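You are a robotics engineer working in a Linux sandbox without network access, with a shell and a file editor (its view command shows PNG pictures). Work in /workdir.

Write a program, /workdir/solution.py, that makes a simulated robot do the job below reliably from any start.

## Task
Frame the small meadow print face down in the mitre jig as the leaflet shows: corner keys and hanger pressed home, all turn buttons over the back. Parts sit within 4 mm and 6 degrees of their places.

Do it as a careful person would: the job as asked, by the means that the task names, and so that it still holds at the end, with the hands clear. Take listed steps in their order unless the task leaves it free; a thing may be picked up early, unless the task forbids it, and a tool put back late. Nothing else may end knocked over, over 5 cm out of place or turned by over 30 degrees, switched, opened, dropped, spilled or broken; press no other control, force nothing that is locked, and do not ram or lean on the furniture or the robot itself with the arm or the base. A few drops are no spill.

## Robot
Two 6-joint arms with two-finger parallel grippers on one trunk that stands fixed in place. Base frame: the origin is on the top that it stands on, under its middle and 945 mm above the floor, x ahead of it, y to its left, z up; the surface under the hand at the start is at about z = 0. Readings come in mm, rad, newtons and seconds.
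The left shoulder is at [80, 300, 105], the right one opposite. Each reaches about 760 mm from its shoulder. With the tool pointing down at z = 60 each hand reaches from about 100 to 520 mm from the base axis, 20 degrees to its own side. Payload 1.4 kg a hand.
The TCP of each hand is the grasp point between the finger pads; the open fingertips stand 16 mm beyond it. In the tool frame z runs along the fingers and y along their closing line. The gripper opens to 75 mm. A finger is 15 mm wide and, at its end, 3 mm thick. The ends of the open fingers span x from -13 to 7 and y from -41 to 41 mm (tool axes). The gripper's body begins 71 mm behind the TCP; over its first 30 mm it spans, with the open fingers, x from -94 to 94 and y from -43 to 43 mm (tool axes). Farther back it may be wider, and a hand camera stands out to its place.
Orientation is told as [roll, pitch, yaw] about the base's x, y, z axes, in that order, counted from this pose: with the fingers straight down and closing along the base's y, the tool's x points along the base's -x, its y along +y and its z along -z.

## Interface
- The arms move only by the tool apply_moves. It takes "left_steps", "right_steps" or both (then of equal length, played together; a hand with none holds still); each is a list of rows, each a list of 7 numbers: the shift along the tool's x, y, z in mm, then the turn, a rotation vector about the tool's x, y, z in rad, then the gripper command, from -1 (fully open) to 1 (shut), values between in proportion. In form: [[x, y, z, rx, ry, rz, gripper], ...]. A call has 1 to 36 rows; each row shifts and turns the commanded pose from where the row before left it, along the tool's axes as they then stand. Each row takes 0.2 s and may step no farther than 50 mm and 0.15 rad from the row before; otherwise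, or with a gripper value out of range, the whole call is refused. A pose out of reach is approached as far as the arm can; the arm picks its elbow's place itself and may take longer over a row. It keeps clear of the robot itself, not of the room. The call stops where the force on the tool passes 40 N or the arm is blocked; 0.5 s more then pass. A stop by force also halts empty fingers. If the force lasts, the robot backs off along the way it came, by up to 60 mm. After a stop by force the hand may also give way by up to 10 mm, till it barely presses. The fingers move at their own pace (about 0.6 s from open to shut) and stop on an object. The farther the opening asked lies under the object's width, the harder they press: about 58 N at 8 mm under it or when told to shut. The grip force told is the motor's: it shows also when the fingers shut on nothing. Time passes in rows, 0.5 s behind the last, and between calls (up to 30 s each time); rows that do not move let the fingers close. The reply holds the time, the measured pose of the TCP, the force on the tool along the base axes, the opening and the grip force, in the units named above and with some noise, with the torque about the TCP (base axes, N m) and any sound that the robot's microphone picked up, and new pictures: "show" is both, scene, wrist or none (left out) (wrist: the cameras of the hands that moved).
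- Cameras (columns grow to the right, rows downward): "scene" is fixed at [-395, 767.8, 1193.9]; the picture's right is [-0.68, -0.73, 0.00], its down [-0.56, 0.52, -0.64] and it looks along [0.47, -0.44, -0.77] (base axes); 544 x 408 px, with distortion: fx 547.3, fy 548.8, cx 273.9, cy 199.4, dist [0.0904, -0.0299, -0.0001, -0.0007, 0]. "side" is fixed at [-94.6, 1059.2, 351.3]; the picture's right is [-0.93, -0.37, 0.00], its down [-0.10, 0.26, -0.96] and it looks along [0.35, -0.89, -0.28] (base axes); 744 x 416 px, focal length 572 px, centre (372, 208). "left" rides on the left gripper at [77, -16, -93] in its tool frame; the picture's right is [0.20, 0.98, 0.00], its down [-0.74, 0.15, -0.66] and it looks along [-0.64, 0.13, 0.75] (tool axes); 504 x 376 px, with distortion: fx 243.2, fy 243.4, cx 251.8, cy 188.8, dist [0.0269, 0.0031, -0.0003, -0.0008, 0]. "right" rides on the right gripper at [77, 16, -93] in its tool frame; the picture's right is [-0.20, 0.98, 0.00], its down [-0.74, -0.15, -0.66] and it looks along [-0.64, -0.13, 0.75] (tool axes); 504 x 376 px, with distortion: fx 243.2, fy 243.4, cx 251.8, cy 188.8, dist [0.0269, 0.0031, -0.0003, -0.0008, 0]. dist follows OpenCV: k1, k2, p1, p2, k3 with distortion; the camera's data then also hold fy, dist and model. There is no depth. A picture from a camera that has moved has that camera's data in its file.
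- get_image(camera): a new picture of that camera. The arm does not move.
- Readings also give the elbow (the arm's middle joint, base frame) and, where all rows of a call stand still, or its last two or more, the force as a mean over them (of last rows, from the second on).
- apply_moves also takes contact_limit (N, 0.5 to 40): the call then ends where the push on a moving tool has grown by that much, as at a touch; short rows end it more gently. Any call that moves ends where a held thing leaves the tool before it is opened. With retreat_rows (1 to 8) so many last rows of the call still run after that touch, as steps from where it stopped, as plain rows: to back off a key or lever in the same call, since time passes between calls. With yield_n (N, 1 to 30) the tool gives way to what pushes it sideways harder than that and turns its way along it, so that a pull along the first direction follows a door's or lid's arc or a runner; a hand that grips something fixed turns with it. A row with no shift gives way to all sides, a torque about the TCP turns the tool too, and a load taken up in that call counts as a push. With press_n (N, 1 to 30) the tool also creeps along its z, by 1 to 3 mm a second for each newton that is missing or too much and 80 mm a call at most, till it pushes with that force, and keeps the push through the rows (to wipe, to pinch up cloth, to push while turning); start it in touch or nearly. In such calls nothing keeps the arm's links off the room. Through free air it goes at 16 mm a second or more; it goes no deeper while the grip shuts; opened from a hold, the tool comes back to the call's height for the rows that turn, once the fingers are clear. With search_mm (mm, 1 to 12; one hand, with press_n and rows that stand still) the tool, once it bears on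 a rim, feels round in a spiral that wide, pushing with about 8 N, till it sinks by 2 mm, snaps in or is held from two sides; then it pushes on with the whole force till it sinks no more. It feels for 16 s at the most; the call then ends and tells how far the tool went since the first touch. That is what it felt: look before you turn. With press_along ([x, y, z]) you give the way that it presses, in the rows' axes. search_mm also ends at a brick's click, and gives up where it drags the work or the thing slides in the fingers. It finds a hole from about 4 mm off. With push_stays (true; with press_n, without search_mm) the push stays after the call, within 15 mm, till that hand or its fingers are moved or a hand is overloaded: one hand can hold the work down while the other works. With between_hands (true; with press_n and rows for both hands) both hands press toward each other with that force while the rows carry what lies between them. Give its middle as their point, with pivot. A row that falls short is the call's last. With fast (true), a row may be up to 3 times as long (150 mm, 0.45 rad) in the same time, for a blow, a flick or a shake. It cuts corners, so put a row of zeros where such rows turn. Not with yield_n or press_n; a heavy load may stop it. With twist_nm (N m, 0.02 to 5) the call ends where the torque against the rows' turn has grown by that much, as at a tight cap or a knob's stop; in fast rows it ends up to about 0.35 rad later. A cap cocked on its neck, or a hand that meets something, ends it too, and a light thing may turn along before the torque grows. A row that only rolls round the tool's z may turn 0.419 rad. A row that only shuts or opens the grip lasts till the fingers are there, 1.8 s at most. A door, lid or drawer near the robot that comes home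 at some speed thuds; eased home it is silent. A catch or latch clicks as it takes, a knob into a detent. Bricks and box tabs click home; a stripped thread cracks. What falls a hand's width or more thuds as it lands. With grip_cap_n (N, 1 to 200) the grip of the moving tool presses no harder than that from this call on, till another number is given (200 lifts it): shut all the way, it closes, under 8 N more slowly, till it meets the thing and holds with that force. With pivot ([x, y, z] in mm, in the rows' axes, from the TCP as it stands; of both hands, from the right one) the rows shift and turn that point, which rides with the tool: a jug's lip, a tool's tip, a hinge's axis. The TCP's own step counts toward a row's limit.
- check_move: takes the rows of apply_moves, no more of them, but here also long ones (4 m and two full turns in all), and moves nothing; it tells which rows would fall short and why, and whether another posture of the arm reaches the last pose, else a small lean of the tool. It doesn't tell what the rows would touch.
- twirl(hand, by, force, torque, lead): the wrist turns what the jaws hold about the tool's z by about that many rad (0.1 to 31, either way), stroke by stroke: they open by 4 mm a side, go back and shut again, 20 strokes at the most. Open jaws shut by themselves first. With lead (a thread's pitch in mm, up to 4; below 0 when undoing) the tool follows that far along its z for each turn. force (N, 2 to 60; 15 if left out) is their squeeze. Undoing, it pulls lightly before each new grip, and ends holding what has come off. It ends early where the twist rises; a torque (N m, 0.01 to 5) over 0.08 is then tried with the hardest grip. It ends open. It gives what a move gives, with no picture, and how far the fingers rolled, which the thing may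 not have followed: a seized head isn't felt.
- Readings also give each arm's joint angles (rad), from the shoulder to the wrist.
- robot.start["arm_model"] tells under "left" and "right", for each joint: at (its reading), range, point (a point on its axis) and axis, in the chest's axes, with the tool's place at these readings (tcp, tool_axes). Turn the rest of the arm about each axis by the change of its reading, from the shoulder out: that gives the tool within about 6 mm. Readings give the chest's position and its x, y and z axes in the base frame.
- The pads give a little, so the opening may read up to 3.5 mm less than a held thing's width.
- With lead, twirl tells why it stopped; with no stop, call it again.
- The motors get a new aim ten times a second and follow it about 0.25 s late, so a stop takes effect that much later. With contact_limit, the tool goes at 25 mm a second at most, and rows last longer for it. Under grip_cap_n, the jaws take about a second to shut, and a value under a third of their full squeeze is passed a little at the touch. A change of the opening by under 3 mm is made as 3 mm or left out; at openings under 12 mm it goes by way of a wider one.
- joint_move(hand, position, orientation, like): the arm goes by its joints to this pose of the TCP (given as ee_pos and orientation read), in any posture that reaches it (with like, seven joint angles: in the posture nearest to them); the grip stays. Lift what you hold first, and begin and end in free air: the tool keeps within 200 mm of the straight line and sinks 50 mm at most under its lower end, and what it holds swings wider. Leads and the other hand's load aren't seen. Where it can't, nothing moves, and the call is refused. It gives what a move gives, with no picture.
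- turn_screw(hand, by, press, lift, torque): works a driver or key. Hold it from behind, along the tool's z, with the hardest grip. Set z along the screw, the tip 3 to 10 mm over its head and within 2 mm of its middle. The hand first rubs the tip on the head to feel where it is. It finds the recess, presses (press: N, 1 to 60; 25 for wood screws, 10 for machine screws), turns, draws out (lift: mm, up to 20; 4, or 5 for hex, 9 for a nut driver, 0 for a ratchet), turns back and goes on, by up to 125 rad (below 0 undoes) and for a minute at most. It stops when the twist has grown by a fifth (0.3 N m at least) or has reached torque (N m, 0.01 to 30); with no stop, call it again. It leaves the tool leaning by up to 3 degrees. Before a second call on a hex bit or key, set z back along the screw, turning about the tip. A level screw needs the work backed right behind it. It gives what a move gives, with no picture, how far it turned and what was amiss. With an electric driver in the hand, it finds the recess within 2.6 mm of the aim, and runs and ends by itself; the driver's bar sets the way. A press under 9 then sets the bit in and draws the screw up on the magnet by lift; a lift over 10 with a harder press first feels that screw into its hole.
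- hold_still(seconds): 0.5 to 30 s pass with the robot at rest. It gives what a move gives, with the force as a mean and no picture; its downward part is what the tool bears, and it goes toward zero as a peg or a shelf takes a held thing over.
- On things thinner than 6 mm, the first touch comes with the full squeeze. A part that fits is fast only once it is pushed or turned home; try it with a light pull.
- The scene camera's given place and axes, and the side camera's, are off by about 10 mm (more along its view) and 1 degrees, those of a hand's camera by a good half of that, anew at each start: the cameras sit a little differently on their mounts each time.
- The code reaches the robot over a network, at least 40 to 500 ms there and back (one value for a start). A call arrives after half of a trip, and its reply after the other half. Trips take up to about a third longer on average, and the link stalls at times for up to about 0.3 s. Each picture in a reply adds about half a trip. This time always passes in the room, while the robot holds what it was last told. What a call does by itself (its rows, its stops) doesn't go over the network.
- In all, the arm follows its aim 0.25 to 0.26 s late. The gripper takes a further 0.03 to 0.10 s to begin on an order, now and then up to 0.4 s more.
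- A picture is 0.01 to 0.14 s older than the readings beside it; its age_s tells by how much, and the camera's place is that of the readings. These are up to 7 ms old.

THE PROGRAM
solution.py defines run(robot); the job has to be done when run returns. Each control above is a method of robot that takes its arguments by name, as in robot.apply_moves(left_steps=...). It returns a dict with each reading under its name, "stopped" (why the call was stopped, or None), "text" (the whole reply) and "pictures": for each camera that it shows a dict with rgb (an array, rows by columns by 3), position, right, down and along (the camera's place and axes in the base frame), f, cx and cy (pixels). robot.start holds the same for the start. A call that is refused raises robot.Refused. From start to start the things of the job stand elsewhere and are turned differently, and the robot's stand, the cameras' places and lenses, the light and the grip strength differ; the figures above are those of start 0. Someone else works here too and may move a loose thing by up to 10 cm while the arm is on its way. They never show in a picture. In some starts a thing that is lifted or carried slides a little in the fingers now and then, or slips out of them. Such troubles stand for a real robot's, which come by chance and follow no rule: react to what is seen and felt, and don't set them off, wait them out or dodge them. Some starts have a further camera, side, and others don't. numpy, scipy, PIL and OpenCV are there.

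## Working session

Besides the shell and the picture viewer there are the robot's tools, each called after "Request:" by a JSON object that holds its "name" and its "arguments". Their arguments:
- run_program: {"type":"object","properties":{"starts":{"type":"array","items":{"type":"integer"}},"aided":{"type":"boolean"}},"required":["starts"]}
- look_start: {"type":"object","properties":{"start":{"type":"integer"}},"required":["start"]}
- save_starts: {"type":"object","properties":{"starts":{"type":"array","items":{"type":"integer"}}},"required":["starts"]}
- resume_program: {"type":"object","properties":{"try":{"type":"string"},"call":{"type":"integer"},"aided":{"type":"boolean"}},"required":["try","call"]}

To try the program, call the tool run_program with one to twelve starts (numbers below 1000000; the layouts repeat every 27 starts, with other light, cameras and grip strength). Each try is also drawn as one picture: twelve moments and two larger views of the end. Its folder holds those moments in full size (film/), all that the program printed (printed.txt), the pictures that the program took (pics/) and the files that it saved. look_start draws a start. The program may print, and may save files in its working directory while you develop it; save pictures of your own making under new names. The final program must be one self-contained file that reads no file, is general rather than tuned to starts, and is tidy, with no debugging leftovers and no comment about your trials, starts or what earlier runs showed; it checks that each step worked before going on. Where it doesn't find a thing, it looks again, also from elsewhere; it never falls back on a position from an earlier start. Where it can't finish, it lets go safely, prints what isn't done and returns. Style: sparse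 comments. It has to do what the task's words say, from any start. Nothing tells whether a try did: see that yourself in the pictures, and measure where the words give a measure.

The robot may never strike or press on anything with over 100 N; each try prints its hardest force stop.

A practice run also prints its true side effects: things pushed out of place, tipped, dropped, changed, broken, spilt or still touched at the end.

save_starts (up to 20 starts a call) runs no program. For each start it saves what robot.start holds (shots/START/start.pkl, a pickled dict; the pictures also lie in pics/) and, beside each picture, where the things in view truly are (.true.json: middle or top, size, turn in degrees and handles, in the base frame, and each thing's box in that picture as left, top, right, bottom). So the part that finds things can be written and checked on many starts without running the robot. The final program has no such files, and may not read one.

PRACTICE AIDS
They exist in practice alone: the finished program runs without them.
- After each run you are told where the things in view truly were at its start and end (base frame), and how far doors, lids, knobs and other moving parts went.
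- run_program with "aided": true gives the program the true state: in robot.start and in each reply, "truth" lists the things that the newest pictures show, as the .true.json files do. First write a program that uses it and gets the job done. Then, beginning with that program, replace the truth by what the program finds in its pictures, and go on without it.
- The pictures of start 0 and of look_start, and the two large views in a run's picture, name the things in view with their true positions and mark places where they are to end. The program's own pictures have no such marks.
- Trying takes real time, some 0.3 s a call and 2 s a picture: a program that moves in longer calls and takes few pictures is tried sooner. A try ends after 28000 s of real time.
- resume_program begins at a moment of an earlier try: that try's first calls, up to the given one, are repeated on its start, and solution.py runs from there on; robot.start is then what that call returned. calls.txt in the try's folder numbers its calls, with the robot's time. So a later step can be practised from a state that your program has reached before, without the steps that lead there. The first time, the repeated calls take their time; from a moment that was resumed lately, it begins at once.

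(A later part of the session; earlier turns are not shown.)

Request:
{"name": "run_program", "arguments": {"starts": [131,132,134,135,136,137], "aided": true}}

```text
start 131: the program ran to its end; ended at 681 s after 407 calls; force stops 0; side effects: none; picture: runs/050_start131/film.png
truly, at the start (base frame, mm): long walnut moulding middle [361.0, 375.0, 11.0], turned 3.0 degrees; short walnut moulding middle [281.0, 550.0, 11.0], turned -4.0 degrees; long walnut moulding middle [380.0, 619.0, 11.0], turned 0.0 degrees; short walnut moulding middle [286.0, 469.0, 11.0], turned -1.0 degrees; acrylic glazing middle [482.0, -181.0, 70.0], turned 1.0 degrees; window mount middle [484.0, -250.0, 70.0], turned 1.0 degrees; small meadow print middle [482.0, -145.0, 70.0], turned 1.0 degrees; foam filler sheet middle [483.0, -217.0, 70.0], turned 1.0 degrees; hardboard back middle [484.0, -291.0, 70.0], turned 1.0 degrees; dovetail key middle [299.0, -306.0, 8.0], turned 162.0 degrees; dovetail key middle [326.0, -140.0, 8.0], turned -113.0 degrees; dovetail key middle [414.0, -397.0, 8.0], turned 148.0 degrees; dovetail key middle [216.0, -91.0, 8.0], turned 157.0 degrees; press-on hanger middle [254.0, -363.0, 5.0], turned 165.0 degrees; second turn button middle [411.0, 380.0, 26.0], turned to 0.0 degrees (shut 0.0, open 110.0); first turn button middle [332.0, 376.0, 26.0], turned to 0.0 degrees (shut 0.0, open 110.0)
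truly, at the end (base frame, mm): long walnut moulding middle [374.0, 114.0, 23.0], turned 90.0 degrees; short walnut moulding middle [299.0, 215.0, 23.0], turned 180.0 degrees; long walnut moulding middle [225.0, 115.0, 23.0], turned -90.0 degrees; short walnut moulding middle [300.0, 15.0, 23.0], turned 0.0 degrees; acrylic glazing middle [482.0, -181.0, 70.0], turned 1.0 degrees; window mount middle [484.0, -250.0, 70.0], turned 1.0 degrees; small meadow print middle [482.0, -145.0, 70.0], turned 1.0 degrees; foam filler sheet middle [483.0, -217.0, 70.0], turned 1.0 degrees; hardboard back middle [484.0, -291.0, 70.0], turned 1.0 degrees; dovetail key middle [333.0, -295.0, 6.0], turned 103.0 degrees; dovetail key middle [293.0, -53.0, 6.0], turned -175.0 degrees; dovetail key middle [461.0, -390.0, 6.0], turned 99.0 degrees; dovetail key middle [272.0, -70.0, 6.0], turned 64.0 degrees; press-on hanger middle [253.0, -365.0, 5.0], turned 164.0 degrees; slotted sheet holder middle [483.0, -217.0, 13.0], turned -89.0 degrees; third turn button middle [289.0, 213.0, 38.0], turned to 0.0 degrees (shut 0.0, open 110.0)
truly, parts that move: second turn button turns from 0 (shut) to 110 (open) degrees: 0 at the start, 0 to 0 on the way, 0 at the end; first turn button turns from 0 (shut) to 110 (open) degrees: 0 at the start, 0 to 0 on the way, 0 at the end; sixth turn button turns from 0 (shut) to 110 (open) degrees: 0 at the start, 0 to 0 on the way, 0 at the end; third turn button turns from 0 (shut) to 110 (open) degrees: 0 at the start, 0 to 0 on the way, 0 at the end; fourth turn button turns from 0 (shut) to 110 (open) degrees: 0 at the start, 0 to 0.7 on the way, 0.6 at the end; fifth turn button turns from 0 (shut) to 110 (open) degrees: 0 at the start, 0 to 1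 on the way, 0.9 at the end
laid

start 132: the program ran to its end; ended at 1132 s after 350 calls; force stops 0; side effects: none; picture: runs/050_start132/film.png
truly, at the start (base frame, mm): long walnut moulding middle [268.0, 130.0, 11.0], turned 160.0 degrees; short walnut moulding middle [342.0, 254.0, 11.0], turned -2.0 degrees; long walnut moulding middle [365.0, 361.0, 11.0], turned 0.0 degrees; short walnut moulding middle [437.0, 442.0, 11.0], turned 2.0 degrees; acrylic glazing middle [395.0, -449.0, 70.0], turned -17.0 degrees; window mount middle [374.0, -518.0, 70.0], turned -17.0 degrees; small meadow print middle [405.0, -414.0, 70.0], turned -17.0 degrees; foam filler sheet middle [384.0, -485.0, 70.0], turned -17.0 degrees; hardboard back middle [363.0, -556.0, 70.0], turned -17.0 degrees; dovetail key middle [218.0, -335.0, 8.0], turned 152.0 degrees; dovetail key middle [144.0, -484.0, 8.0], turned -156.0 degrees; dovetail key middle [253.0, -382.0, 8.0], turned 124.0 degrees; dovetail key middle [381.0, -248.0, 8.0], turned -78.0 degrees; press-on hanger middle [107.0, -151.0, 5.0], turned -43.0 degrees; third turn button middle [352.0, 256.0, 26.0], turned to 0.0 degrees (shut 0.0, open 110.0); fifth turn button middle [415.0, 363.0, 26.0], turned to 0.0 degrees (shut 0.0, open 110.0)
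truly, at the end (base frame, mm): long walnut moulding middle [268.0, 130.0, 11.0], turned 160.0 degrees; short walnut moulding middle [344.0, 327.0, 15.0], turned 1.0 degrees; long walnut moulding middle [365.0, 361.0, 11.0], turned 0.0 degrees; short walnut moulding middle [437.0, 442.0, 11.0], turned 2.0 degrees; acrylic glazing middle [395.0, -449.0, 70.0], turned -17.0 degrees; window mount middle [374.0, -518.0, 70.0], turned -17.0 degrees; small meadow print middle [405.0, -414.0, 70.0], turned -17.0 degrees; foam filler sheet middle [384.0, -485.0, 70.0], turned -17.0 degrees; hardboard back middle [363.0, -556.0, 70.0], turned -17.0 degrees; dovetail key middle [218.0, -335.0, 8.0], turned 152.0 degrees; dovetail key middle [144.0, -484.0, 8.0], turned -156.0 degrees; dovetail key middle [253.0, -382.0, 8.0], turned 124.0 degrees; dovetail key middle [381.0, -248.0, 8.0], turned -78.0 degrees; press-on hanger middle [107.0, -151.0, 5.0], turned -43.0 degrees; fourth turn button middle [336.0, 363.0, 26.0], turned to 0.0 degrees (shut 0.0, open 110.0); third turn button middle [355.0, 312.0, 17.0], turned to 0.6 degrees (shut 0.0, open 110.0)
truly, parts that move: third turn button turns from 0 (shut) to 110 (open) degrees: 0 at the start, 0 to 0.6 on the way, 0.6 at the end; fifth turn button turns from 0 (shut) to 110 (open) degrees: 0 at the start, 0 to 0 on the way, 0 at the end; fourth turn button turns from 0 (shut) to 110 (open) degrees: 0 at the start, 0 to 0 on the way, 0 at the end; second turn button turns from 0 (shut) to 110 (open) degrees: 0 at the start, 0 to 0 on the way, 0 at the end; first turn button turns from 0 (shut) to 110 (open) degrees: 0 at the start, 0 to 0 on the way, 0 at the end; sixth turn button turns from 0 (shut) to 110 (open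) degrees: 0 at the start, 0 to 0 on the way, 0 at the end
<run_path>.Failed: a short could not be fitted

start 134: the program ran to its end; ended at 925 s after 461 calls; force stops 0; side effects: none; picture: runs/050_start134/film.png
truly, at the start (base frame, mm): long walnut moulding middle [254.0, 304.0, 11.0], turned -5.0 degrees; short walnut moulding middle [358.0, 503.0, 11.0], turned 2.0 degrees; long walnut moulding middle [366.0, 580.0, 11.0], turned -165.0 degrees; short walnut moulding middle [277.0, 401.0, 11.0], turned -7.0 degrees; acrylic glazing middle [484.0, -213.0, 70.0], turned -21.0 degrees; window mount middle [457.0, -280.0, 70.0], turned -21.0 degrees; small meadow print middle [497.0, -180.0, 70.0], turned -21.0 degrees; foam filler sheet middle [470.0, -248.0, 70.0], turned -21.0 degrees; hardboard back middle [443.0, -317.0, 70.0], turned -21.0 degrees; dovetail key middle [317.0, -222.0, 8.0], turned -32.0 degrees; dovetail key middle [175.0, -306.0, 8.0], turned -10.0 degrees; dovetail key middle [202.0, -249.0, 8.0], turned 7.0 degrees; dovetail key middle [287.0, -313.0, 8.0], turned -91.0 degrees; press-on hanger middle [246.0, -187.0, 5.0], turned 85.0 degrees; second turn button middle [303.0, 301.0, 26.0], turned to 0.0 degrees (shut 0.0, open 110.0); sixth turn button middle [288.0, 402.0, 26.0], turned to 0.0 degrees (shut 0.0, open 110.0)
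truly, at the end (base frame, mm): long walnut moulding middle [226.0, 114.0, 23.0], turned -90.0 degrees; short walnut moulding middle [300.0, 15.0, 23.0], turned 0.0 degrees; long walnut moulding middle [374.0, 114.0, 23.0], turned 90.0 degrees; short walnut moulding middle [299.0, 215.0, 23.0], turned 180.0 degrees; acrylic glazing middle [484.0, -213.0, 70.0], turned -21.0 degrees; window mount middle [457.0, -280.0, 70.0], turned -21.0 degrees; small meadow print middle [497.0, -180.0, 70.0], turned -21.0 degrees; foam filler sheet middle [470.0, -248.0, 70.0], turned -21.0 degrees; hardboard back middle [443.0, -317.0, 70.0], turned -21.0 degrees; dovetail key middle [318.0, -221.0, 8.0], turned -32.0 degrees; dovetail key middle [152.0, -231.0, 8.0], turned -10.0 degrees; dovetail key middle [218.0, -245.0, 8.0], turned 8.0 degrees; dovetail key middle [288.0, -315.0, 8.0], turned -91.0 degrees; press-on hanger middle [248.0, -186.0, 5.0], turned 88.0 degrees; slotted sheet holder middle [470.0, -248.0, 13.0], turned -111.0 degrees; third turn button middle [310.0, 17.0, 38.0], turned to 0.3 degrees (shut 0.0, open 110.0)
truly, parts that move: second turn button turns from 0 (shut) to 110 (open) degrees: 0 at the start, 0 to 1 on the way, 1 at the end; sixth turn button turns from 0 (shut) to 110 (open) degrees: 0 at the start, 0 to 0.2 on the way, 0.2 at the end; first turn button turns from 0 (shut) to 110 (open) degrees: 0 at the start, 0 to 0.9 on the way, 0.9 at the end; third turn button turns from 0 (shut) to 110 (open) degrees: 0 at the start, 0 to 0.3 on the way, 0.3 at the end; fifth turn button turns from 0 (shut) to 110 (open) degrees: 0 at the start, 0 to 0 on the way, 0 at the end; fourth turn button turns from 0 (shut) to 110 (open) degrees: 0 at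 the start, 0 to 0 on the way, 0 at the end
laid

start 135: the program ran to its end; ended at 1146 s after 408 calls; force stops 0; side effects: none; picture: runs/050_start135/film.png
truly, at the start (base frame, mm): long walnut moulding middle [353.0, 373.0, 11.0], turned -3.0 degrees; short walnut moulding middle [117.0, 434.0, 11.0], turned -170.0 degrees; long walnut moulding middle [257.0, 590.0, 11.0], turned 18.0 degrees; short walnut moulding middle [236.0, 303.0, 11.0], turned -171.0 degrees; acrylic glazing middle [468.0, -185.0, 70.0], turned -4.0 degrees; window mount middle [462.0, -256.0, 70.0], turned -4.0 degrees; small meadow print middle [470.0, -149.0, 70.0], turned -4.0 degrees; foam filler sheet middle [465.0, -222.0, 70.0], turned -4.0 degrees; hardboard back middle [459.0, -296.0, 70.0], turned -4.0 degrees; dovetail key middle [119.0, 3.0, 8.0], turned 127.0 degrees; dovetail key middle [128.0, -182.0, 8.0], turned 106.0 degrees; dovetail key middle [328.0, -236.0, 8.0], turned -19.0 degrees; dovetail key middle [249.0, -56.0, 8.0], turned -85.0 degrees; press-on hanger middle [384.0, -360.0, 5.0], turned -82.0 degrees; second turn button middle [403.0, 373.0, 26.0], turned to 0.0 degrees (shut 0.0, open 110.0); first turn button middle [324.0, 377.0, 26.0], turned to 0.0 degrees (shut 0.0, open 110.0)
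truly, at the end (base frame, mm): long walnut moulding middle [354.0, 377.0, 11.0], turned -5.0 degrees; short walnut moulding middle [117.0, 434.0, 11.0], turned -170.0 degrees; long walnut moulding middle [257.0, 590.0, 11.0], turned 18.0 degrees; short walnut moulding middle [229.0, 359.0, 13.0], turned 152.0 degrees; acrylic glazing middle [468.0, -185.0, 70.0], turned -4.0 degrees; window mount middle [462.0, -256.0, 70.0], turned -4.0 degrees; small meadow print middle [470.0, -149.0, 70.0], turned -4.0 degrees; foam filler sheet middle [465.0, -222.0, 70.0], turned -4.0 degrees; hardboard back middle [459.0, -296.0, 70.0], turned -4.0 degrees; dovetail key middle [119.0, 3.0, 8.0], turned 127.0 degrees; dovetail key middle [128.0, -182.0, 8.0], turned 106.0 degrees; dovetail key middle [328.0, -236.0, 8.0], turned -19.0 degrees; dovetail key middle [249.0, -56.0, 8.0], turned -85.0 degrees; press-on hanger middle [384.0, -360.0, 5.0], turned -82.0 degrees; sixth turn button middle [213.0, 353.0, 5.0], turned to 0.0 degrees (shut 0.0, open 110.0); first turn button middle [325.0, 381.0, 26.0], turned to 0.0 degrees (shut 0.0, open 110.0)
truly, parts that move: second turn button turns from 0 (shut) to 110 (open) degrees: 0 at the start, 0 to 0 on the way, 0 at the end; first turn button turns from 0 (shut) to 110 (open) degrees: 0 at the start, 0 to 0 on the way, 0 at the end; third turn button turns from 0 (shut) to 110 (open) degrees: 0 at the start, 0 to 0 on the way, 0 at the end; fourth turn button turns from 0 (shut) to 110 (open) degrees: 0 at the start, 0 to 0 on the way, 0 at the end; sixth turn button turns from 0 (shut) to 110 (open) degrees: 0 at the start, 0 to 0 on the way, 0 at the end; fifth turn button turns from 0 (shut) to 110 (open) degrees: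 0 at the start, 0 to 0 on the way, 0 at the end
<run_path>.Failed: a short could not be fitted

start 136: the program ran to its end; ended at 728 s after 428 calls; force stops 0; side effects: none; picture: runs/050_start136/film.png
truly, at the start (base frame, mm): long walnut moulding middle [264.0, 86.0, 11.0], turned 8.0 degrees; short walnut moulding middle [497.0, 304.0, 11.0], turned 8.0 degrees; long walnut moulding middle [309.0, 456.0, 11.0], turned 13.0 degrees; short walnut moulding middle [319.0, 229.0, 11.0], turned -5.0 degrees; acrylic glazing middle [478.0, -409.0, 70.0], turned 14.0 degrees; window mount middle [496.0, -479.0, 70.0], turned 14.0 degrees; small meadow print middle [469.0, -375.0, 70.0], turned 14.0 degrees; foam filler sheet middle [487.0, -446.0, 70.0], turned 14.0 degrees; hardboard back middle [506.0, -517.0, 70.0], turned 14.0 degrees; dovetail key middle [177.0, -503.0, 8.0], turned 178.0 degrees; dovetail key middle [262.0, -472.0, 8.0], turned 22.0 degrees; dovetail key middle [285.0, -312.0, 8.0], turned 165.0 degrees; press-on hanger middle [350.0, -568.0, 5.0], turned -145.0 degrees; sixth turn button middle [329.0, 230.0, 26.0], turned to 0.0 degrees (shut 0.0, open 110.0); third turn button middle [507.0, 307.0, 26.0], turned to 0.0 degrees (shut 0.0, open 110.0); fifth turn button middle [357.0, 469.0, 26.0], turned to 0.0 degrees (shut 0.0, open 110.0)
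truly, at the end (base frame, mm): long walnut moulding middle [374.0, -85.0, 23.0], turned 90.0 degrees; short walnut moulding middle [300.0, 14.0, 23.0], turned 180.0 degrees; long walnut moulding middle [226.0, -85.0, 23.0], turned -90.0 degrees; short walnut moulding middle [300.0, -185.0, 23.0], turned 0.0 degrees; acrylic glazing middle [478.0, -409.0, 70.0], turned 14.0 degrees; window mount middle [496.0, -479.0, 70.0], turned 14.0 degrees; small meadow print middle [469.0, -375.0, 70.0], turned 14.0 degrees; foam filler sheet middle [487.0, -446.0, 70.0], turned 14.0 degrees; hardboard back middle [506.0, -517.0, 70.0], turned 14.0 degrees; dovetail key middle [186.0, -493.0, 6.0], turned 132.0 degrees; dovetail key middle [270.0, -259.0, 6.0], turned 45.0 degrees; dovetail key middle [263.0, -474.0, 8.0], turned 21.0 degrees; dovetail key middle [356.0, -274.0, 6.0], turned 136.0 degrees; press-on hanger middle [349.0, -567.0, 5.0], turned -145.0 degrees; wave print middle [293.0, 585.0, 21.0], turned -90.0 degrees; slotted sheet holder middle [487.0, -446.0, 13.0], turned -76.0 degrees
truly, parts that move: sixth turn button turns from 0 (shut) to 110 (open) degrees: 0 at the start, 0 to 0 on the way, 0 at the end; third turn button turns from 0 (shut) to 110 (open) degrees: 0 at the start, 0 to 0.3 on the way, 0.3 at the end; fifth turn button turns from 0 (shut) to 110 (open) degrees: 0 at the start, 0 to 0 on the way, 0 at the end; fourth turn button turns from 0 (shut) to 110 (open) degrees: 0 at the start, 0 to 0 on the way, 0 at the end; first turn button turns from 0 (shut) to 110 (open) degrees: 0 at the start, 0 to 0.4 on the way, 0.4 at the end; second turn button turns from 0 (shut) to 110 (open) degrees: 0 at the start, 0 to 0.6 on the way, 0.6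 at the end
laid

start 137: the program ran to its end; ended at 976 s after 493 calls; force stops 0; side effects: none; picture: runs/050_start137/film.png
truly, at the start (base frame, mm): long walnut moulding middle [313.0, 233.0, 11.0], turned -6.0 degrees; short walnut moulding middle [356.0, 306.0, 11.0], turned -1.0 degrees; long walnut moulding middle [399.0, 440.0, 11.0], turned -30.0 degrees; short walnut moulding middle [250.0, 127.0, 11.0], turned 10.0 degrees; acrylic glazing middle [464.0, -398.0, 70.0], turned 18.0 degrees; window mount middle [485.0, -467.0, 70.0], turned 18.0 degrees; small meadow print middle [453.0, -364.0, 70.0], turned 18.0 degrees; foam filler sheet middle [475.0, -434.0, 70.0], turned 18.0 degrees; hardboard back middle [497.0, -504.0, 70.0], turned 18.0 degrees; dovetail key middle [335.0, -472.0, 8.0], turned -69.0 degrees; dovetail key middle [248.0, -455.0, 8.0], turned 114.0 degrees; dovetail key middle [111.0, -184.0, 8.0], turned 1.0 degrees; press-on hanger middle [118.0, -528.0, 5.0], turned 91.0 degrees; third turn button middle [367.0, 308.0, 26.0], turned to 0.0 degrees (shut 0.0, open 110.0); second turn button middle [362.0, 231.0, 26.0], turned to 0.0 degrees (shut 0.0, open 110.0); first turn button middle [284.0, 238.0, 26.0], turned to 0.0 degrees (shut 0.0, open 110.0)
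truly, at the end (base frame, mm): long walnut moulding middle [374.0, -86.0, 23.0], turned 90.0 degrees; short walnut moulding middle [299.0, 14.0, 23.0], turned 180.0 degrees; long walnut moulding middle [226.0, -86.0, 23.0], turned -90.0 degrees; short walnut moulding middle [300.0, -185.0, 23.0], turned 0.0 degrees; acrylic glazing middle [464.0, -398.0, 70.0], turned 18.0 degrees; window mount middle [485.0, -467.0, 70.0], turned 18.0 degrees; small meadow print middle [453.0, -364.0, 70.0], turned 18.0 degrees; foam filler sheet middle [475.0, -434.0, 70.0], turned 18.0 degrees; hardboard back middle [497.0, -504.0, 70.0], turned 18.0 degrees; dovetail key middle [387.0, -488.0, 8.0], turned -123.0 degrees; dovetail key middle [171.0, -442.0, 6.0], turned 92.0 degrees; dovetail key middle [124.0, -158.0, 8.0], turned 1.0 degrees; dovetail key middle [382.0, -227.0, 9.0], turned 36.0 degrees; press-on hanger middle [121.0, -530.0, 5.0], turned 91.0 degrees; sixth turn button middle [310.0, -183.0, 38.0], turned to 0.0 degrees (shut 0.0, open 110.0); first turn button middle [372.0, -115.0, 38.0], turned to 0.0 degrees (shut 0.0, open 110.0)
truly, parts that move: third turn button turns from 0 (shut) to 110 (open) degrees: 0 at the start, 0 to 0 on the way, 0 at the end; second turn button turns from 0 (shut) to 110 (open) degrees: 0 at the start, 0 to 0 on the way, 0 at the end; first turn button turns from 0 (shut) to 110 (open) degrees: 0 at the start, 0 to 0 on the way, 0 at the end; fourth turn button turns from 0 (shut) to 110 (open) degrees: 0 at the start, 0 to 3.3 on the way, 3.3 at the end; sixth turn button turns from 0 (shut) to 110 (open) degrees: 0 at the start, 0 to 0 on the way, 0 at the end; fifth turn button turns from 0 (shut) to 110 (open) degrees: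 0 at the start, 0 to 1 on the way, 1 at the end
laid
```

```bash
cd /workdir && ls && wc -l src/*.py && ls runs | tail -20
```

```text
__pycache__
build.sh
dev
pics
runs
shots
solution.py
src
start0
tmp
tools
   106 src/a_geometry.py
   300 src/b_vision.py
   102 src/c_kinematics.py
    78 src/d_models.py
   379 src/e_arm.py
   127 src/f_job.py
   201 src/g_things.py
   470 src/h_handling.py
    96 src/i_frame.py
   255 src/j_sheets.py
   125 src/k_finish.py
    62 src/z_dev.py
  2301 total
048_start118
048_start119
048_start120
048_start121
048_start122
048_start123
048_start124
049_start125
049_start126
049_start127
049_start129
049_start131
049_start132
049_start133
050_start131
050_start132
050_start134
050_start135
050_start136
050_start137
```

```bash
cd /workdir && cat src/h_handling.py
```

```text
# ---------------------------------------------------------------- picking and placing

class Lost(Failed):
    """A part is not where it was."""


class Handler(Station):
    """Keeps track of the loose parts and carries them."""

    def __init__(self, robot):
        super().__init__(robot)
        self.things, self.rack, self.racked, self.floor, self.fallen = [], None, {}, PLATE_TOP, False

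    def put(self, thing, T):
        thing.T = T
        self.obstacles[thing] = thing.box()
        if thing not in self.things:
            self.things.append(thing)

    def forget(self, thing):
        self.things.remove(thing)
        del self.obstacles[thing]

    def named(self, *names):
        return [thing for thing in self.things if thing.kind.name in names]

    def scene(self, thing, T):
        """The thing's shape at T among whatever may hide it."""
        held = [arm.load for arm in self.arms]
        others = [(t.kind.shape, t.T) for t in self.things if t is not thing and t not in held and t.distance(T[:3, 3]) < 170]
        return thing.kind.shape.among(T, others + [(JIG, self.jig)] * bool(norm(T[:2, 3] - self.jig[:2, 3]) < 200))

    def level_at(self, p):
        x, y, _ = abs(app(inv(self.jig), p))
        if any(thing.placed and thing.distance([*p[:2], JIG_LEVEL + LIP]) < -3 for thing in self.named(*LENGTHS)):
            return JIG_LEVEL + DEPTH
        return JIG_LEVEL + self.floor if x < 60 and y < 86 else JIG_LEVEL if x < 108 and y < 135 else 0.

    def ground(self, pic, uv):
        """Height of the ground under a small brass part at this pixel; None where the brass belongs to something else."""
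        fixed = [app(self.jig @ slot, (x, 2, 0)) for name, slot in SIDES.values() for x in PIVOTS[name]]
        fixed += [thing.T[:3, 3] for thing in self.named('key') if thing.placed]
        if norm((pic.on_level(uv, JIG_LEVEL + DEPTH + 3) - fixed)[:, :2], axis=1).min() < 21:
            return None
        if self.floor == PLATE_TOP and norm((pic.on_level(uv, JIG_LEVEL + PLATE_TOP) - self.jig[:3, 3])[:2]) < 28:
            return None
        levels = JIG_LEVEL + DEPTH, JIG_LEVEL + self.floor, JIG_LEVEL
        level = next((z for z in levels if self.level_at(pic.on_level(uv, z + 7)) == z), 0.)
        ball = np.array([[*pic.on_level(uv, level + 7), 0]])
        return level if box_gaps(ball, [self.obstacles['leaflet'], self.obstacles['holder']]).min() > 0 else None

    def spot(self, pics, names):
        """Adds the parts of these sorts that are new in the pictures; gives the brass patches that it saw."""
        long = names[0] in LENGTHS
        patches = [] if long else [p for p in brass_patches(pics[-1], self.ground) if -20 < p[0] < 600 and abs(p[1] - self.jig[1, 3]) < 620]
        placed = [thing for thing in self.named(*LENGTHS) if thing.placed]
        for thing in spot_mouldings(pics, self.jig, placed, self.fallen) if long else filter(None, (spot_small(pics[-1], p) for p in patches)):
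            rivals = [other for other in self.named(*(LENGTHS if long else SMALL)) if other.distance(thing.middle) < 7]
            free = box_gaps(np.array([[*thing.middle, 0]]), [self.obstacles['holder']])[0] > 0
            if free and -20 < thing.T[0, 3] < 600 and all(not other.placed and other.score < thing.score for other in rivals):
                for other in rivals:
                    self.forget(other)
                self.put(thing, thing.T)
        return patches

    def find_rack(self):
        self.racked = self.racked or {name: Thing(KINDS[name], None) for name in THICKNESS}
        x, y = (420, self.jig[1, 3] - 350) if self.rack is None else self.rack[:2, 3] - [25, 10]
        for aside, heading in (0, 0), (100, 15), (-100, -10), (0, 25), (0, -25), (200, 0), (-200, 0):
            fit = spot_rack(self.right.view(np.array([x, y + aside, 40.]), 340, heading, 15, 15), self.racked)
            if fit:
                say('rack', fit.share, fit.count, fit.T[:3, 3], yaw_of(fit.T))
                return self.set_rack(lying(fit.T, 0))
        if self.rack is None:
            raise Failed('the sheets were not found')

    def set_rack(self, T):
        self.rack = T
        self.obstacles.pop('unseen', None)
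        self.obstacles['holder'] = box(T, -60, 60, -95, 95, 0, 26)
        for name, thing in self.racked.items():
            self.put(thing, T @ in_rack(name))
            self.obstacles[thing] = box(thing.T, *(thing.kind.extent + np.array([0, 5, -6, 6, -3, 3])))

    def vantages(self, arm, cells):
        """Poses from which this arm's camera looks at the bench, each with how well it shows each cell."""
        pic, found = Picture(arm.picture.data, arm.mount, OPEN), []
        for _ in range(700):
            x, y, heading, tilt, roll, distance = self.random.uniform((80, -150, -115, -15, -35, 270), (480, 680, 115, 40, 35, 370))
            target = np.array([x, y * arm.side, 0])
            T = arm.viewpoint(target, distance, arm.heading_to(target) + heading, tilt, roll)
            q = arm.joints(T)
            if margin(q) > .05 and T[2, 3] > 150 and arm.clearance(q, OPEN, other=False) > 25:
                pic.T = T @ arm.mount
                rays = cells - pic.T[:3, 3]
                seen = pic.pixels(cells)[1] & ~covered(rays, moved(pose(-pic.T[:3, 3]), arm.balls(q)[LINKS]))
                if self.racked:
                    M, half = box(self.rack, -90, 90, -82, 78, 0, 134)
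                    seen &= cast(np.c_[np.vstack([np.eye(3), -np.eye(3)]), -np.tile(half, 2)] @ M, pic.T[:3, 3], rays) > 1
                found.append((arm, T, seen * ramp(norm(rays, axis=1), 470, 380) * ramp(-rays[:, 2] / norm(rays, axis=1), .55, .75)))
        return found

    def close_look(self, p, headings=(0,)):
        for arm in sorted(self.arms, key=lambda arm: abs(p[1] - 300 * arm.side)):
            with suppress(Failed):
                return [arm.view(p, 210, arm.heading_to(p) + heading) for heading in headings]
        return []

    def search(self, wanted, near, spread=230.):
        """Looks over the bench, first around a place, till the wanted number of each sort is known."""
        cells = np.array([(x, y, 10.) for x in range(20, 620, 25) for y in range(-690, 760, 25)])
        cells = cells[(abs(app(inv(self.jig), cells)[:, :2] - [400, 0]) > [270, 220]).any(1)]
        weight = np.exp(-.5 * (norm((cells - near)[:, :2], axis=1) / spread) ** 2) + .01
        pics, vantages, patches, followed = [], [], [], []
        while any(len(self.named(name)) < n for name, n in wanted.items()):
            if len(pics) == 28:
                raise Failed('not found: ' + ', '.join(name for name, n in wanted.items() if len(self.named(name)) < n))
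            patches = [p for p in patches if all(thing.distance(p) > 14 for thing in self.named(*SMALL))
                       and all(norm(p - q) > 30 for q in followed)]
            if patches and len(followed) < len(pics) / 2:
                followed.append(min(patches, key=lambda p: norm(p - near)))
                say('patch', followed[-1])
                pics += self.close_look(followed[-1])
            else:
                vantages = vantages or [v for arm in self.arms for v in self.vantages(arm, cells)]
                arm, T, seen = vantages.pop(int(np.argmax([v[2] @ weight for v in vantages])))
                arm.gap = OPEN
                arm.travel(T)
                pics.append(self.look(arm))
                weight *= 1 - .85 * seen
            patches += self.spot(pics[-6:], list(wanted))

    def look(self, arm):
        """A picture; if the jig is in it, it corrects the arm's idea of where it is."""
        pic = arm.look()
        if self.calibrated and norm(pic.T[:3, 3] - self.jig[:3, 3]) < 330:
            for holder in self.arms:
                if holder.load:
                    holder.load.T = holder.T @ holder.hold
            others = [(t.kind.shape, t.T) for t in self.things if t.distance(self.jig[:3, 3]) < 170]
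            fit = Fit([pic], JIG.among(self.jig, others), self.jig, [.7, .7, .5, .1, .1, .12], (5, 3, 2, 2))
            say('anchor', fit.share, fit.count, tw(inv(self.jig) @ fit.T))
            if fit.share > .6 and fit.share * fit.count > 28:
                arm.fix = self.jig @ inv(fit.T) @ arm.fix
                pic.T = arm.T @ arm.mount
        return pic

    def refit(self, thing, pics, slack=(5, 5, 1.2, .5, .5, 5)):
        starts, least = [thing.T @ shift(x) for x in (0, -4, 4, -9, 9)], .55
        if thing.kind.name == 'hanger':  # its two holes make it look much the same either way round
            starts, least = starts + [T @ shift(19) @ turn(z=180) for T in starts], .72
        fit = best_fit(pics, self.scene(thing, thing.T), starts, slack, (10, 7, 5, 3, 2))
        say('refit', fit.share, fit.count, tw(inv(thing.T) @ fit.T))
        return fit.T if fit.share > least and fit.count > 14 else None

    def grips(self, thing, T, among=None):
        """Cost of each grip, an arm and the number of a grasp, by which the thing can be taken or left at T."""
        costs, skip = {}, (thing, *self.beneath(T))
        for arm, i in itertools.product(self.arms, range(len(thing.kind.grasps))) if among is None else among:
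            cost, G = thing.kind.grasps[i]
            q = arm.joints(T @ G)
            raised = q if margin(q) < .02 else arm.joints(arm.over(T @ G, 22))
            spare = min(margin(q), margin(raised))
            if spare > .02:
                room = arm.clearance(q, thing.kind.width + 14, skip, False)
                if 1 < room < 12:
                    room = min(room, arm.clearance(raised, thing.kind.width + 14, skip, False))
                if room > 1:
                    costs[arm, i] = cost + .15 / min(spare, .3) + 18 / min(room, 9) - 1.5
        return costs

    def beneath(self, T):
        """The obstacles on which a thing at T may rest."""
        return 'low', 'bench', *('plate', 'jig', *(t for t in self.named(*THICKNESS) if t.placed)) * bool(T[2, 3] > JIG_LEVEL / 2)

    def rests(self, thing, on_plate):
        """Free places to change the grip at: on the jig's centre plate, or on the bench beside the jig."""
        if not on_plate:
            side = np.sign(thing.T[1, 3] - self.jig[1, 3] + 150 * (thing.kind.name in LENGTHS))
            places = [flat(x, side * y, -JIG_LEVEL, yaw) for x in (-60, 10) for y in (200, 270, 340) for yaw in range(0, 360, 20)]
        elif thing.kind.name in LENGTHS:
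            places = [flat(0, y, PLATE_TOP, yaw) for y in (0, 12, 24, 38, -24) for yaw in range(0, 360, 15)]
        else:
            places = [flat(x, y, self.floor, yaw) for x, y in ((0, 55), (0, -55), (-30, -45), (-30, 45)) for yaw in range(0, 360, 30)]
        skip = thing, *self.beneath(self.jig @ places[0])
        boxes = [b for name, b in self.obstacles.items() if name not in skip]
        return [self.jig @ T for T in places if box_gaps(moved(self.jig @ T, thing.kind.balls), boxes).min() > (4 if on_plate else 15)]

    def plan(self, thing, goal, failed):
        """Cost, grip and end of the first carry on the best way to the goal, and whether it is the last."""
        starts = {grip: cost + 6 * failed[grip] for grip, cost in self.grips(thing, thing.T).items()}
        exact = list(itertools.product(self.arms, range(thing.kind.exact)))
        starts = {grip: cost for grip, cost in starts.items() if grip in exact or cost < min(starts.values()) + 2}
        onward, rests = {}, []

        def offer(T, grips, extra, last):
            for grip, cost in grips.items():
                if grip not in onward or cost + extra < onward[grip][0]:
                    onward[grip] = cost + extra, T, last

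        def best(grips):
            ways = [(cost + onward[grip][0], grip, *onward[grip][1:]) for grip, cost in grips.items() if grip in onward]
            return min(ways, key=lambda way: way[0], default=(np.inf, None, None, False))

        for angle in thing.kind.turns:
            offer(goal @ turn(z=angle), self.grips(thing, goal @ turn(z=angle), exact), 0, True)
        for on_plate, any_grip, enough in (True, False, 12), (False, False, 25), (True, True, 999), (False, True, 999):
            if not starts or best(starts)[0] < enough:
                break
            among = list(dict.fromkeys([*starts, *(exact if any_grip else onward)]))
            rests += [(T, self.grips(thing, T, among)) for T in self.rests(thing, on_plate)]
            for T, grips in rests * 2:
                offer(T, grips, 7 + best(grips)[0], False)
        return best(starts)

    def pick(self, arm, thing, i):
        """Looks again from close by and grips; False if the thing lies elsewhere now."""
        kind, G = thing.kind, thing.kind.grasps[i][1]
        hover = arm.above(thing.T @ G, 60)
        arm.gap = OPEN if arm.room(hover, OPEN) > 8 else kind.width + 15
        arm.travel(hover)
        for height in (16,) if kind.name in LENGTHS else (20, 16):
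            T = self.refit(thing, [self.look(arm)])
            if T is None:
                raise Lost(f'the {kind.name} is gone')
            distance, angle = apart(T, thing.T)
            level = self.level_at(T[:3, 3])
            self.put(thing, lying(T, (T[2, 3] + level) / 2) if abs(T[2, 3] - level) < 4 and T[2, 2] > np.cos(rad(2)) else T)
            if distance > 9 or angle > 12:
                return False
            goal = thing.T @ G
            if arm.gap == OPEN:
                arm.fingers(kind.width + 15)
            arm.move(arm.over(goal, height))
        arm.settle(arm.over(goal, 16), 1.5, 3, 1.5, tries=4)
        arm.move(goal)
        arm.settle(goal, 1, 1, 1.5, tries=4)
        if apart(arm.T, goal)[0] < 3.5:
            hold = inv(arm.T) @ thing.T
            arm.fingers(0)
            say('grip', arm.opening, tw(inv(goal) @ arm.T))
            if (-4.5 < arm.opening - kind.width < 2) if i < kind.exact else (5 < arm.opening < kind.width + 9):
                arm.load, arm.hold = thing, squared(hold, G)
                arm.lift(65)
                return True
            arm.fingers(kind.width + 15)
        arm.lift(60)
        raise Lost(f'the {kind.name} was missed')

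    def check_hold(self, arm):
        """Measures how the load sits in the fingers; gives the picture."""
        thing = arm.load
        if arm.opening < thing.kind.width / 4:
            raise Slipped(f'the {thing.kind.name} slipped out')
        pic = self.look(arm)
        T, hand = arm.T @ arm.hold, inv(arm.hold)
        pads = T @ flat(*app(hand, (0, 0, TIP - 4)), yaw_of(hand @ turn(z=90)) + 90)
        shape, firm = Shape().join(thing.kind.shape, inv(pads) @ T), thing.kind.name == 'key'
        spin = 1.5 if thing.kind.name == 'hanger' else .2
        fit = best_fit([pic], shape, [pads @ shift(x) for x in (0, -3, 3)], [2, .2, .35 if firm else .8, .2, .2 if firm else .6, spin], good=.9)
        if fit.share < .75:
            tilts = (0,) if firm else (0, -10, 10, -20, 20)
            starts = [pads @ shift(z=z) @ turn(y=a) for a in tilts for z in (-2, -5, -8)]
            slid = best_fit([pic], shape, starts, [1.5, .2, 3, .2, 1 if firm else 8, spin], (11, 7, 5, 3, 2))
            x, _, z = app(inv(pads), slid.T[:3, 3])
            fit = slid if slid.share > fit.share + .08 and abs(x) < 4 and -11 < z < 2.5 else fit
        say('hold', fit.share, fit.count, tw(inv(pads) @ fit.T))
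        if fit.share > .5:
            arm.hold = inv(arm.T) @ fit.T @ inv(pads) @ T
        return pic

    def let_go(self, arm, T):
        thing = arm.load
        arm.fingers(thing.kind.width + 11)
        arm.load = None
        self.put(thing, T)

    def bear(self, arm, T, across=None, **tolerances):
        """Takes the load straight to this pose, closely if a tolerance is given; gives its offset from it."""
        arm.move(T @ inv(arm.hold), 8)
        if across:
            arm.settle(T @ inv(arm.hold), across, point=arm.hold[:3, 3], **tolerances)
        return self.offset(arm, T)

    def offset(self, arm, T):
        error = inv(T) @ arm.T @ arm.hold
        say('offset', tw(error), arm.force)
        return error[:3, 3]

    def stand_back(self, arm, thing):
        """Rises from a thing that was let go, and looks from two sides how it lies."""
        arm.lift(25)
        arm.gap = OPEN
        arm.lift(35)
        pics, middle = [self.look(arm)], thing.T[:3, 3]
        heading = yaw_of(arm.T @ pose(R=DOWN))
        heading += 75 * np.sign(wrap(arm.heading_to(middle) - heading))
        pics.append(arm.view(middle, 150 + thing.kind.extent[1] / 2, heading, 10))
        T = self.refit(thing, pics, (3, 3, 3, 3, 3, 3))
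        if T is None:
            raise Lost(f'the {thing.kind.name} is not where it was put')
        self.put(thing, T)

    def point_at(self, at):
        """Brings the shut fingertips of the better placed hand over a point; gives the arm and its pose on the point."""
        options = []
        for arm, aside, pitch in itertools.product(self.arms, (0, 35, -35), (0, 15, 30)):
            T = grasp(*at, arm.heading_to(at) + aside, pitch)
            spare = min(margin(arm.joints(shift(z=z) @ T)) for z in (-30, 40))
            if spare > .05:
                options.append((10 * min(spare, .25) + min(arm.room(shift(z=30) @ T, 0), 20) / 5 - pitch / 15 - abs(aside) / 60, arm, T))
        if not options:
            raise Failed('the frame is out of reach')
        _, arm, T = max(options, key=lambda option: option[0])
        arm.gap = OPEN
        arm.travel(shift(z=40) @ T)
        self.look(arm)
        arm.fingers(0)
        return arm, T

    def set_down(self, arm, goal):
        thing = arm.load
        self.bear(arm, shift(z=7) @ goal, 1.5, height=3, angle=1.5, tries=3)
        self.bear(arm, shift(z=-1.5) @ goal)
        self.let_go(arm, lying(arm.T @ arm.hold, goal[2, 3]))
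        arm.lift(40)

    def carry(self, arm, goal):
        arm.travel(arm.above(goal @ inv(arm.hold), 45))
        self.check_hold(arm)

    def put_aside(self, arm):
        """Sets the load down at the nearest free place that the arm reaches with it as it is held."""
        thing = arm.load
        for T in sorted(self.rests(thing, True) + self.rests(thing, False), key=lambda T: sum(apart(T, arm.T @ arm.hold))):
            tool = T @ inv(arm.hold)
            if min(margin(arm.joints(shift(z=z) @ tool)) for z in (0, 30)) > .08 and arm.room(tool, thing.kind.width + 12, self.beneath(T)) > 3:
                self.carry(arm, T)
                return self.set_down(arm, T)
        raise Failed(f'there is no place for the {thing.kind.name}')

    def tipping(self, thing, side, failed):
        """A grip on a moulding that lies on its side, its pose where that hand leans it towards its face, and the way out."""
        costs, places = self.grips(thing, thing.T), self.rests(thing, False) + self.rests(thing, True)
        for lean, (arm, i) in itertools.product((64, 56), sorted(costs, key=lambda grip: costs[grip] + 6 * failed['side', grip])):
            for T in sorted(places, key=lambda T: sum(apart(T, thing.T))):
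                end = T @ shift(0, -15 * side, 4) @ turn(x=-lean * side) @ shift(y=-DEPTH / 2 * side)
                tool, out = end @ thing.kind.grasps[i][1], pose(34 * side * T[:3, 1] + 2 * UP)
                if min(margin(arm.joints(shift(z=z) @ P)) for P in (tool, out @ tool) for z in (0, 45)) > .06 and \
                        min(arm.room(shift(z=7) @ P, DEPTH + 13, ('low', thing)) for P in (tool, out @ tool)) > 2:
                    failed['side', (arm, i)] += 1
                    return arm, i, end, out
        raise Failed('a moulding that lies on its side is out of reach')

    def turn_over(self, thing, failed):
        """Lays a moulding on its face if two close looks confirm that it lies on its side; gives where it is then."""
        middle = thing.middle
        self.forget(thing)
        self.spot(self.close_look(middle, (-40, 40)), list(LENGTHS))
        thing = next((thing for thing in self.named(*LENGTHS) if thing.T[2, 2] < .7 and thing.distance(middle) < 30), None)
        if thing is None:
            return middle
        side, arm = np.sign(thing.T[2, 1]), self.left
        excess = max(0, np.degrees(np.arcsin(-thing.T[2, 2])) - 26)  # the closing fingers turn it by this much
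        lie = shift(z=DEPTH / 2) @ turn(x=-(90 + excess) * side) @ shift(z=-15)
        thing.kind = side_kind(thing.kind, lie)
        self.put(thing, thing.T @ lie)
        try:
            arm, i, end, out = self.tipping(thing, side, failed)
            say('tipping', thing.T[:3, 3], side, excess, arm.name, i, end[:3, 3], yaw_of(end))
            if self.pick(arm, thing, i):
                arm.travel(shift(z=45) @ end @ inv(arm.hold))
                self.bear(arm, shift(z=7) @ end, 2, height=2, angle=2, tries=3)
                self.bear(arm, end, 2, height=1.5, angle=2, tries=2)
                arm.fingers(DEPTH + 13)
                arm.load, thing.T = None, end
                arm.move(out @ arm.T, 4)
                arm.lift(45)
        except Failed as trouble:
            say('TROUBLE', trouble)
            self.recover(arm, thing, trouble)
        if thing in self.things:
            self.forget(thing)
        return thing.middle

    def recover(self, arm, thing, trouble):
        """Frees the hand after a mishap; gives the place where the thing is likeliest to be."""
        try:
            if isinstance(trouble, (Lost, Slipped)):
                raise trouble
            if not arm.load:
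                arm.fingers(max(arm.gap, thing.kind.width + 11))
            arm.other.park()
            if arm.clearance(arm.q, other=False) < 5:
                with suppress(Short):
                    arm.lift(35)
            if arm.load:
                self.put_aside(arm)
        except (Lost, Slipped):
            self.forget(thing)
            if arm.load:
                thing.T, arm.load, self.fallen = arm.T, None, True
        return thing.T[:3, 3]

    def next_carry(self, goals, failed):
        """The first goal to which a way is known, the part for it, and the way; parts that lie on the jig go first."""
        for on_jig, (k, (name, goal)) in itertools.product((True, False), enumerate(goals)):
            loose = [t for t in self.named(name) if not t.placed and any(map(self.level_at, app(t.T, t.kind.balls[:, :3]))) == on_jig]
            if not loose:
                continue
            loose = [thing for thing in loose if thing.distance(goal[:3, 3]) < 10] or loose
            way, thing = min(((self.plan(thing, goal, failed), thing) for thing in loose), key=lambda pair: pair[0][0])
            if way[0] < np.inf:
                say('plan', name, thing.T[:3, 3], way[0], way[1][0].name, way[1][1], way[2][:3, 3], yaw_of(way[2]), way[3])
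                return k, thing, way[1:]

    def fit_all(self, goals, fit_in, near):
        """Brings a part of the named sort to each goal, where fit_in sets it in and tells whether that worked."""
        wanted, failed, spread = Counter(name for name, _ in goals), Counter(), 230.
        for _ in range(8 + 4 * len(goals)):
            self.search(wanted, near, spread)
            tipped = next((thing for thing in self.named(*wanted) if thing.T[2, 2] < .7), None)
            if tipped:
                near, spread = self.turn_over(tipped, failed), 60.
                continue
            found = self.next_carry(goals, failed)
            if not found:
                say('TROUBLE no way', [(t.kind.name, t.T[:3, 3]) for t in self.named(*wanted) if not t.placed])
                failed['no way'] += 1
                if failed['no way'] > 2:
                    break
                for thing in [thing for thing in self.named(*wanted) if not thing.placed]:
                    self.forget(thing)
                continue
            k, thing, ((arm, i), T, last) = found
            home = self.snapped = False
            try:
                if self.pick(arm, thing, i):
                    self.carry(arm, T)
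                    if last:
                        home = fit_in(arm, T)
                        failed[arm, i] += 1
                        say('home' if home else 'TROUBLE not home')
                    else:
                        self.set_down(arm, T)
                        if i >= thing.kind.exact:
                            self.forget(thing)
                            near, spread = T[:3, 3], 60.
            except Failed as trouble:
                say('TROUBLE', trouble)
                failed[arm, i] += 1
                if self.snapped:  # it is fast by now, and must not be lifted again
                    arm.load, home = None, True
                near, spread = self.recover(arm, thing, trouble), 90.
                if home:
                    self.put(thing, T)
            if home:
                thing.placed, failed = True, Counter()
                del goals[k]
                if not goals:
                    return
        raise Failed(f'a {goals[0][0]} could not be fitted')


def squared(hold, G):
    """How a thing sits once the pads have centred and aligned it: only the shifts and the turn in their plane remain."""
    v = untwist(hold @ G)
    return twist(v * [1, 0, 1, 0, 1, 0]) @ inv(G)
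```

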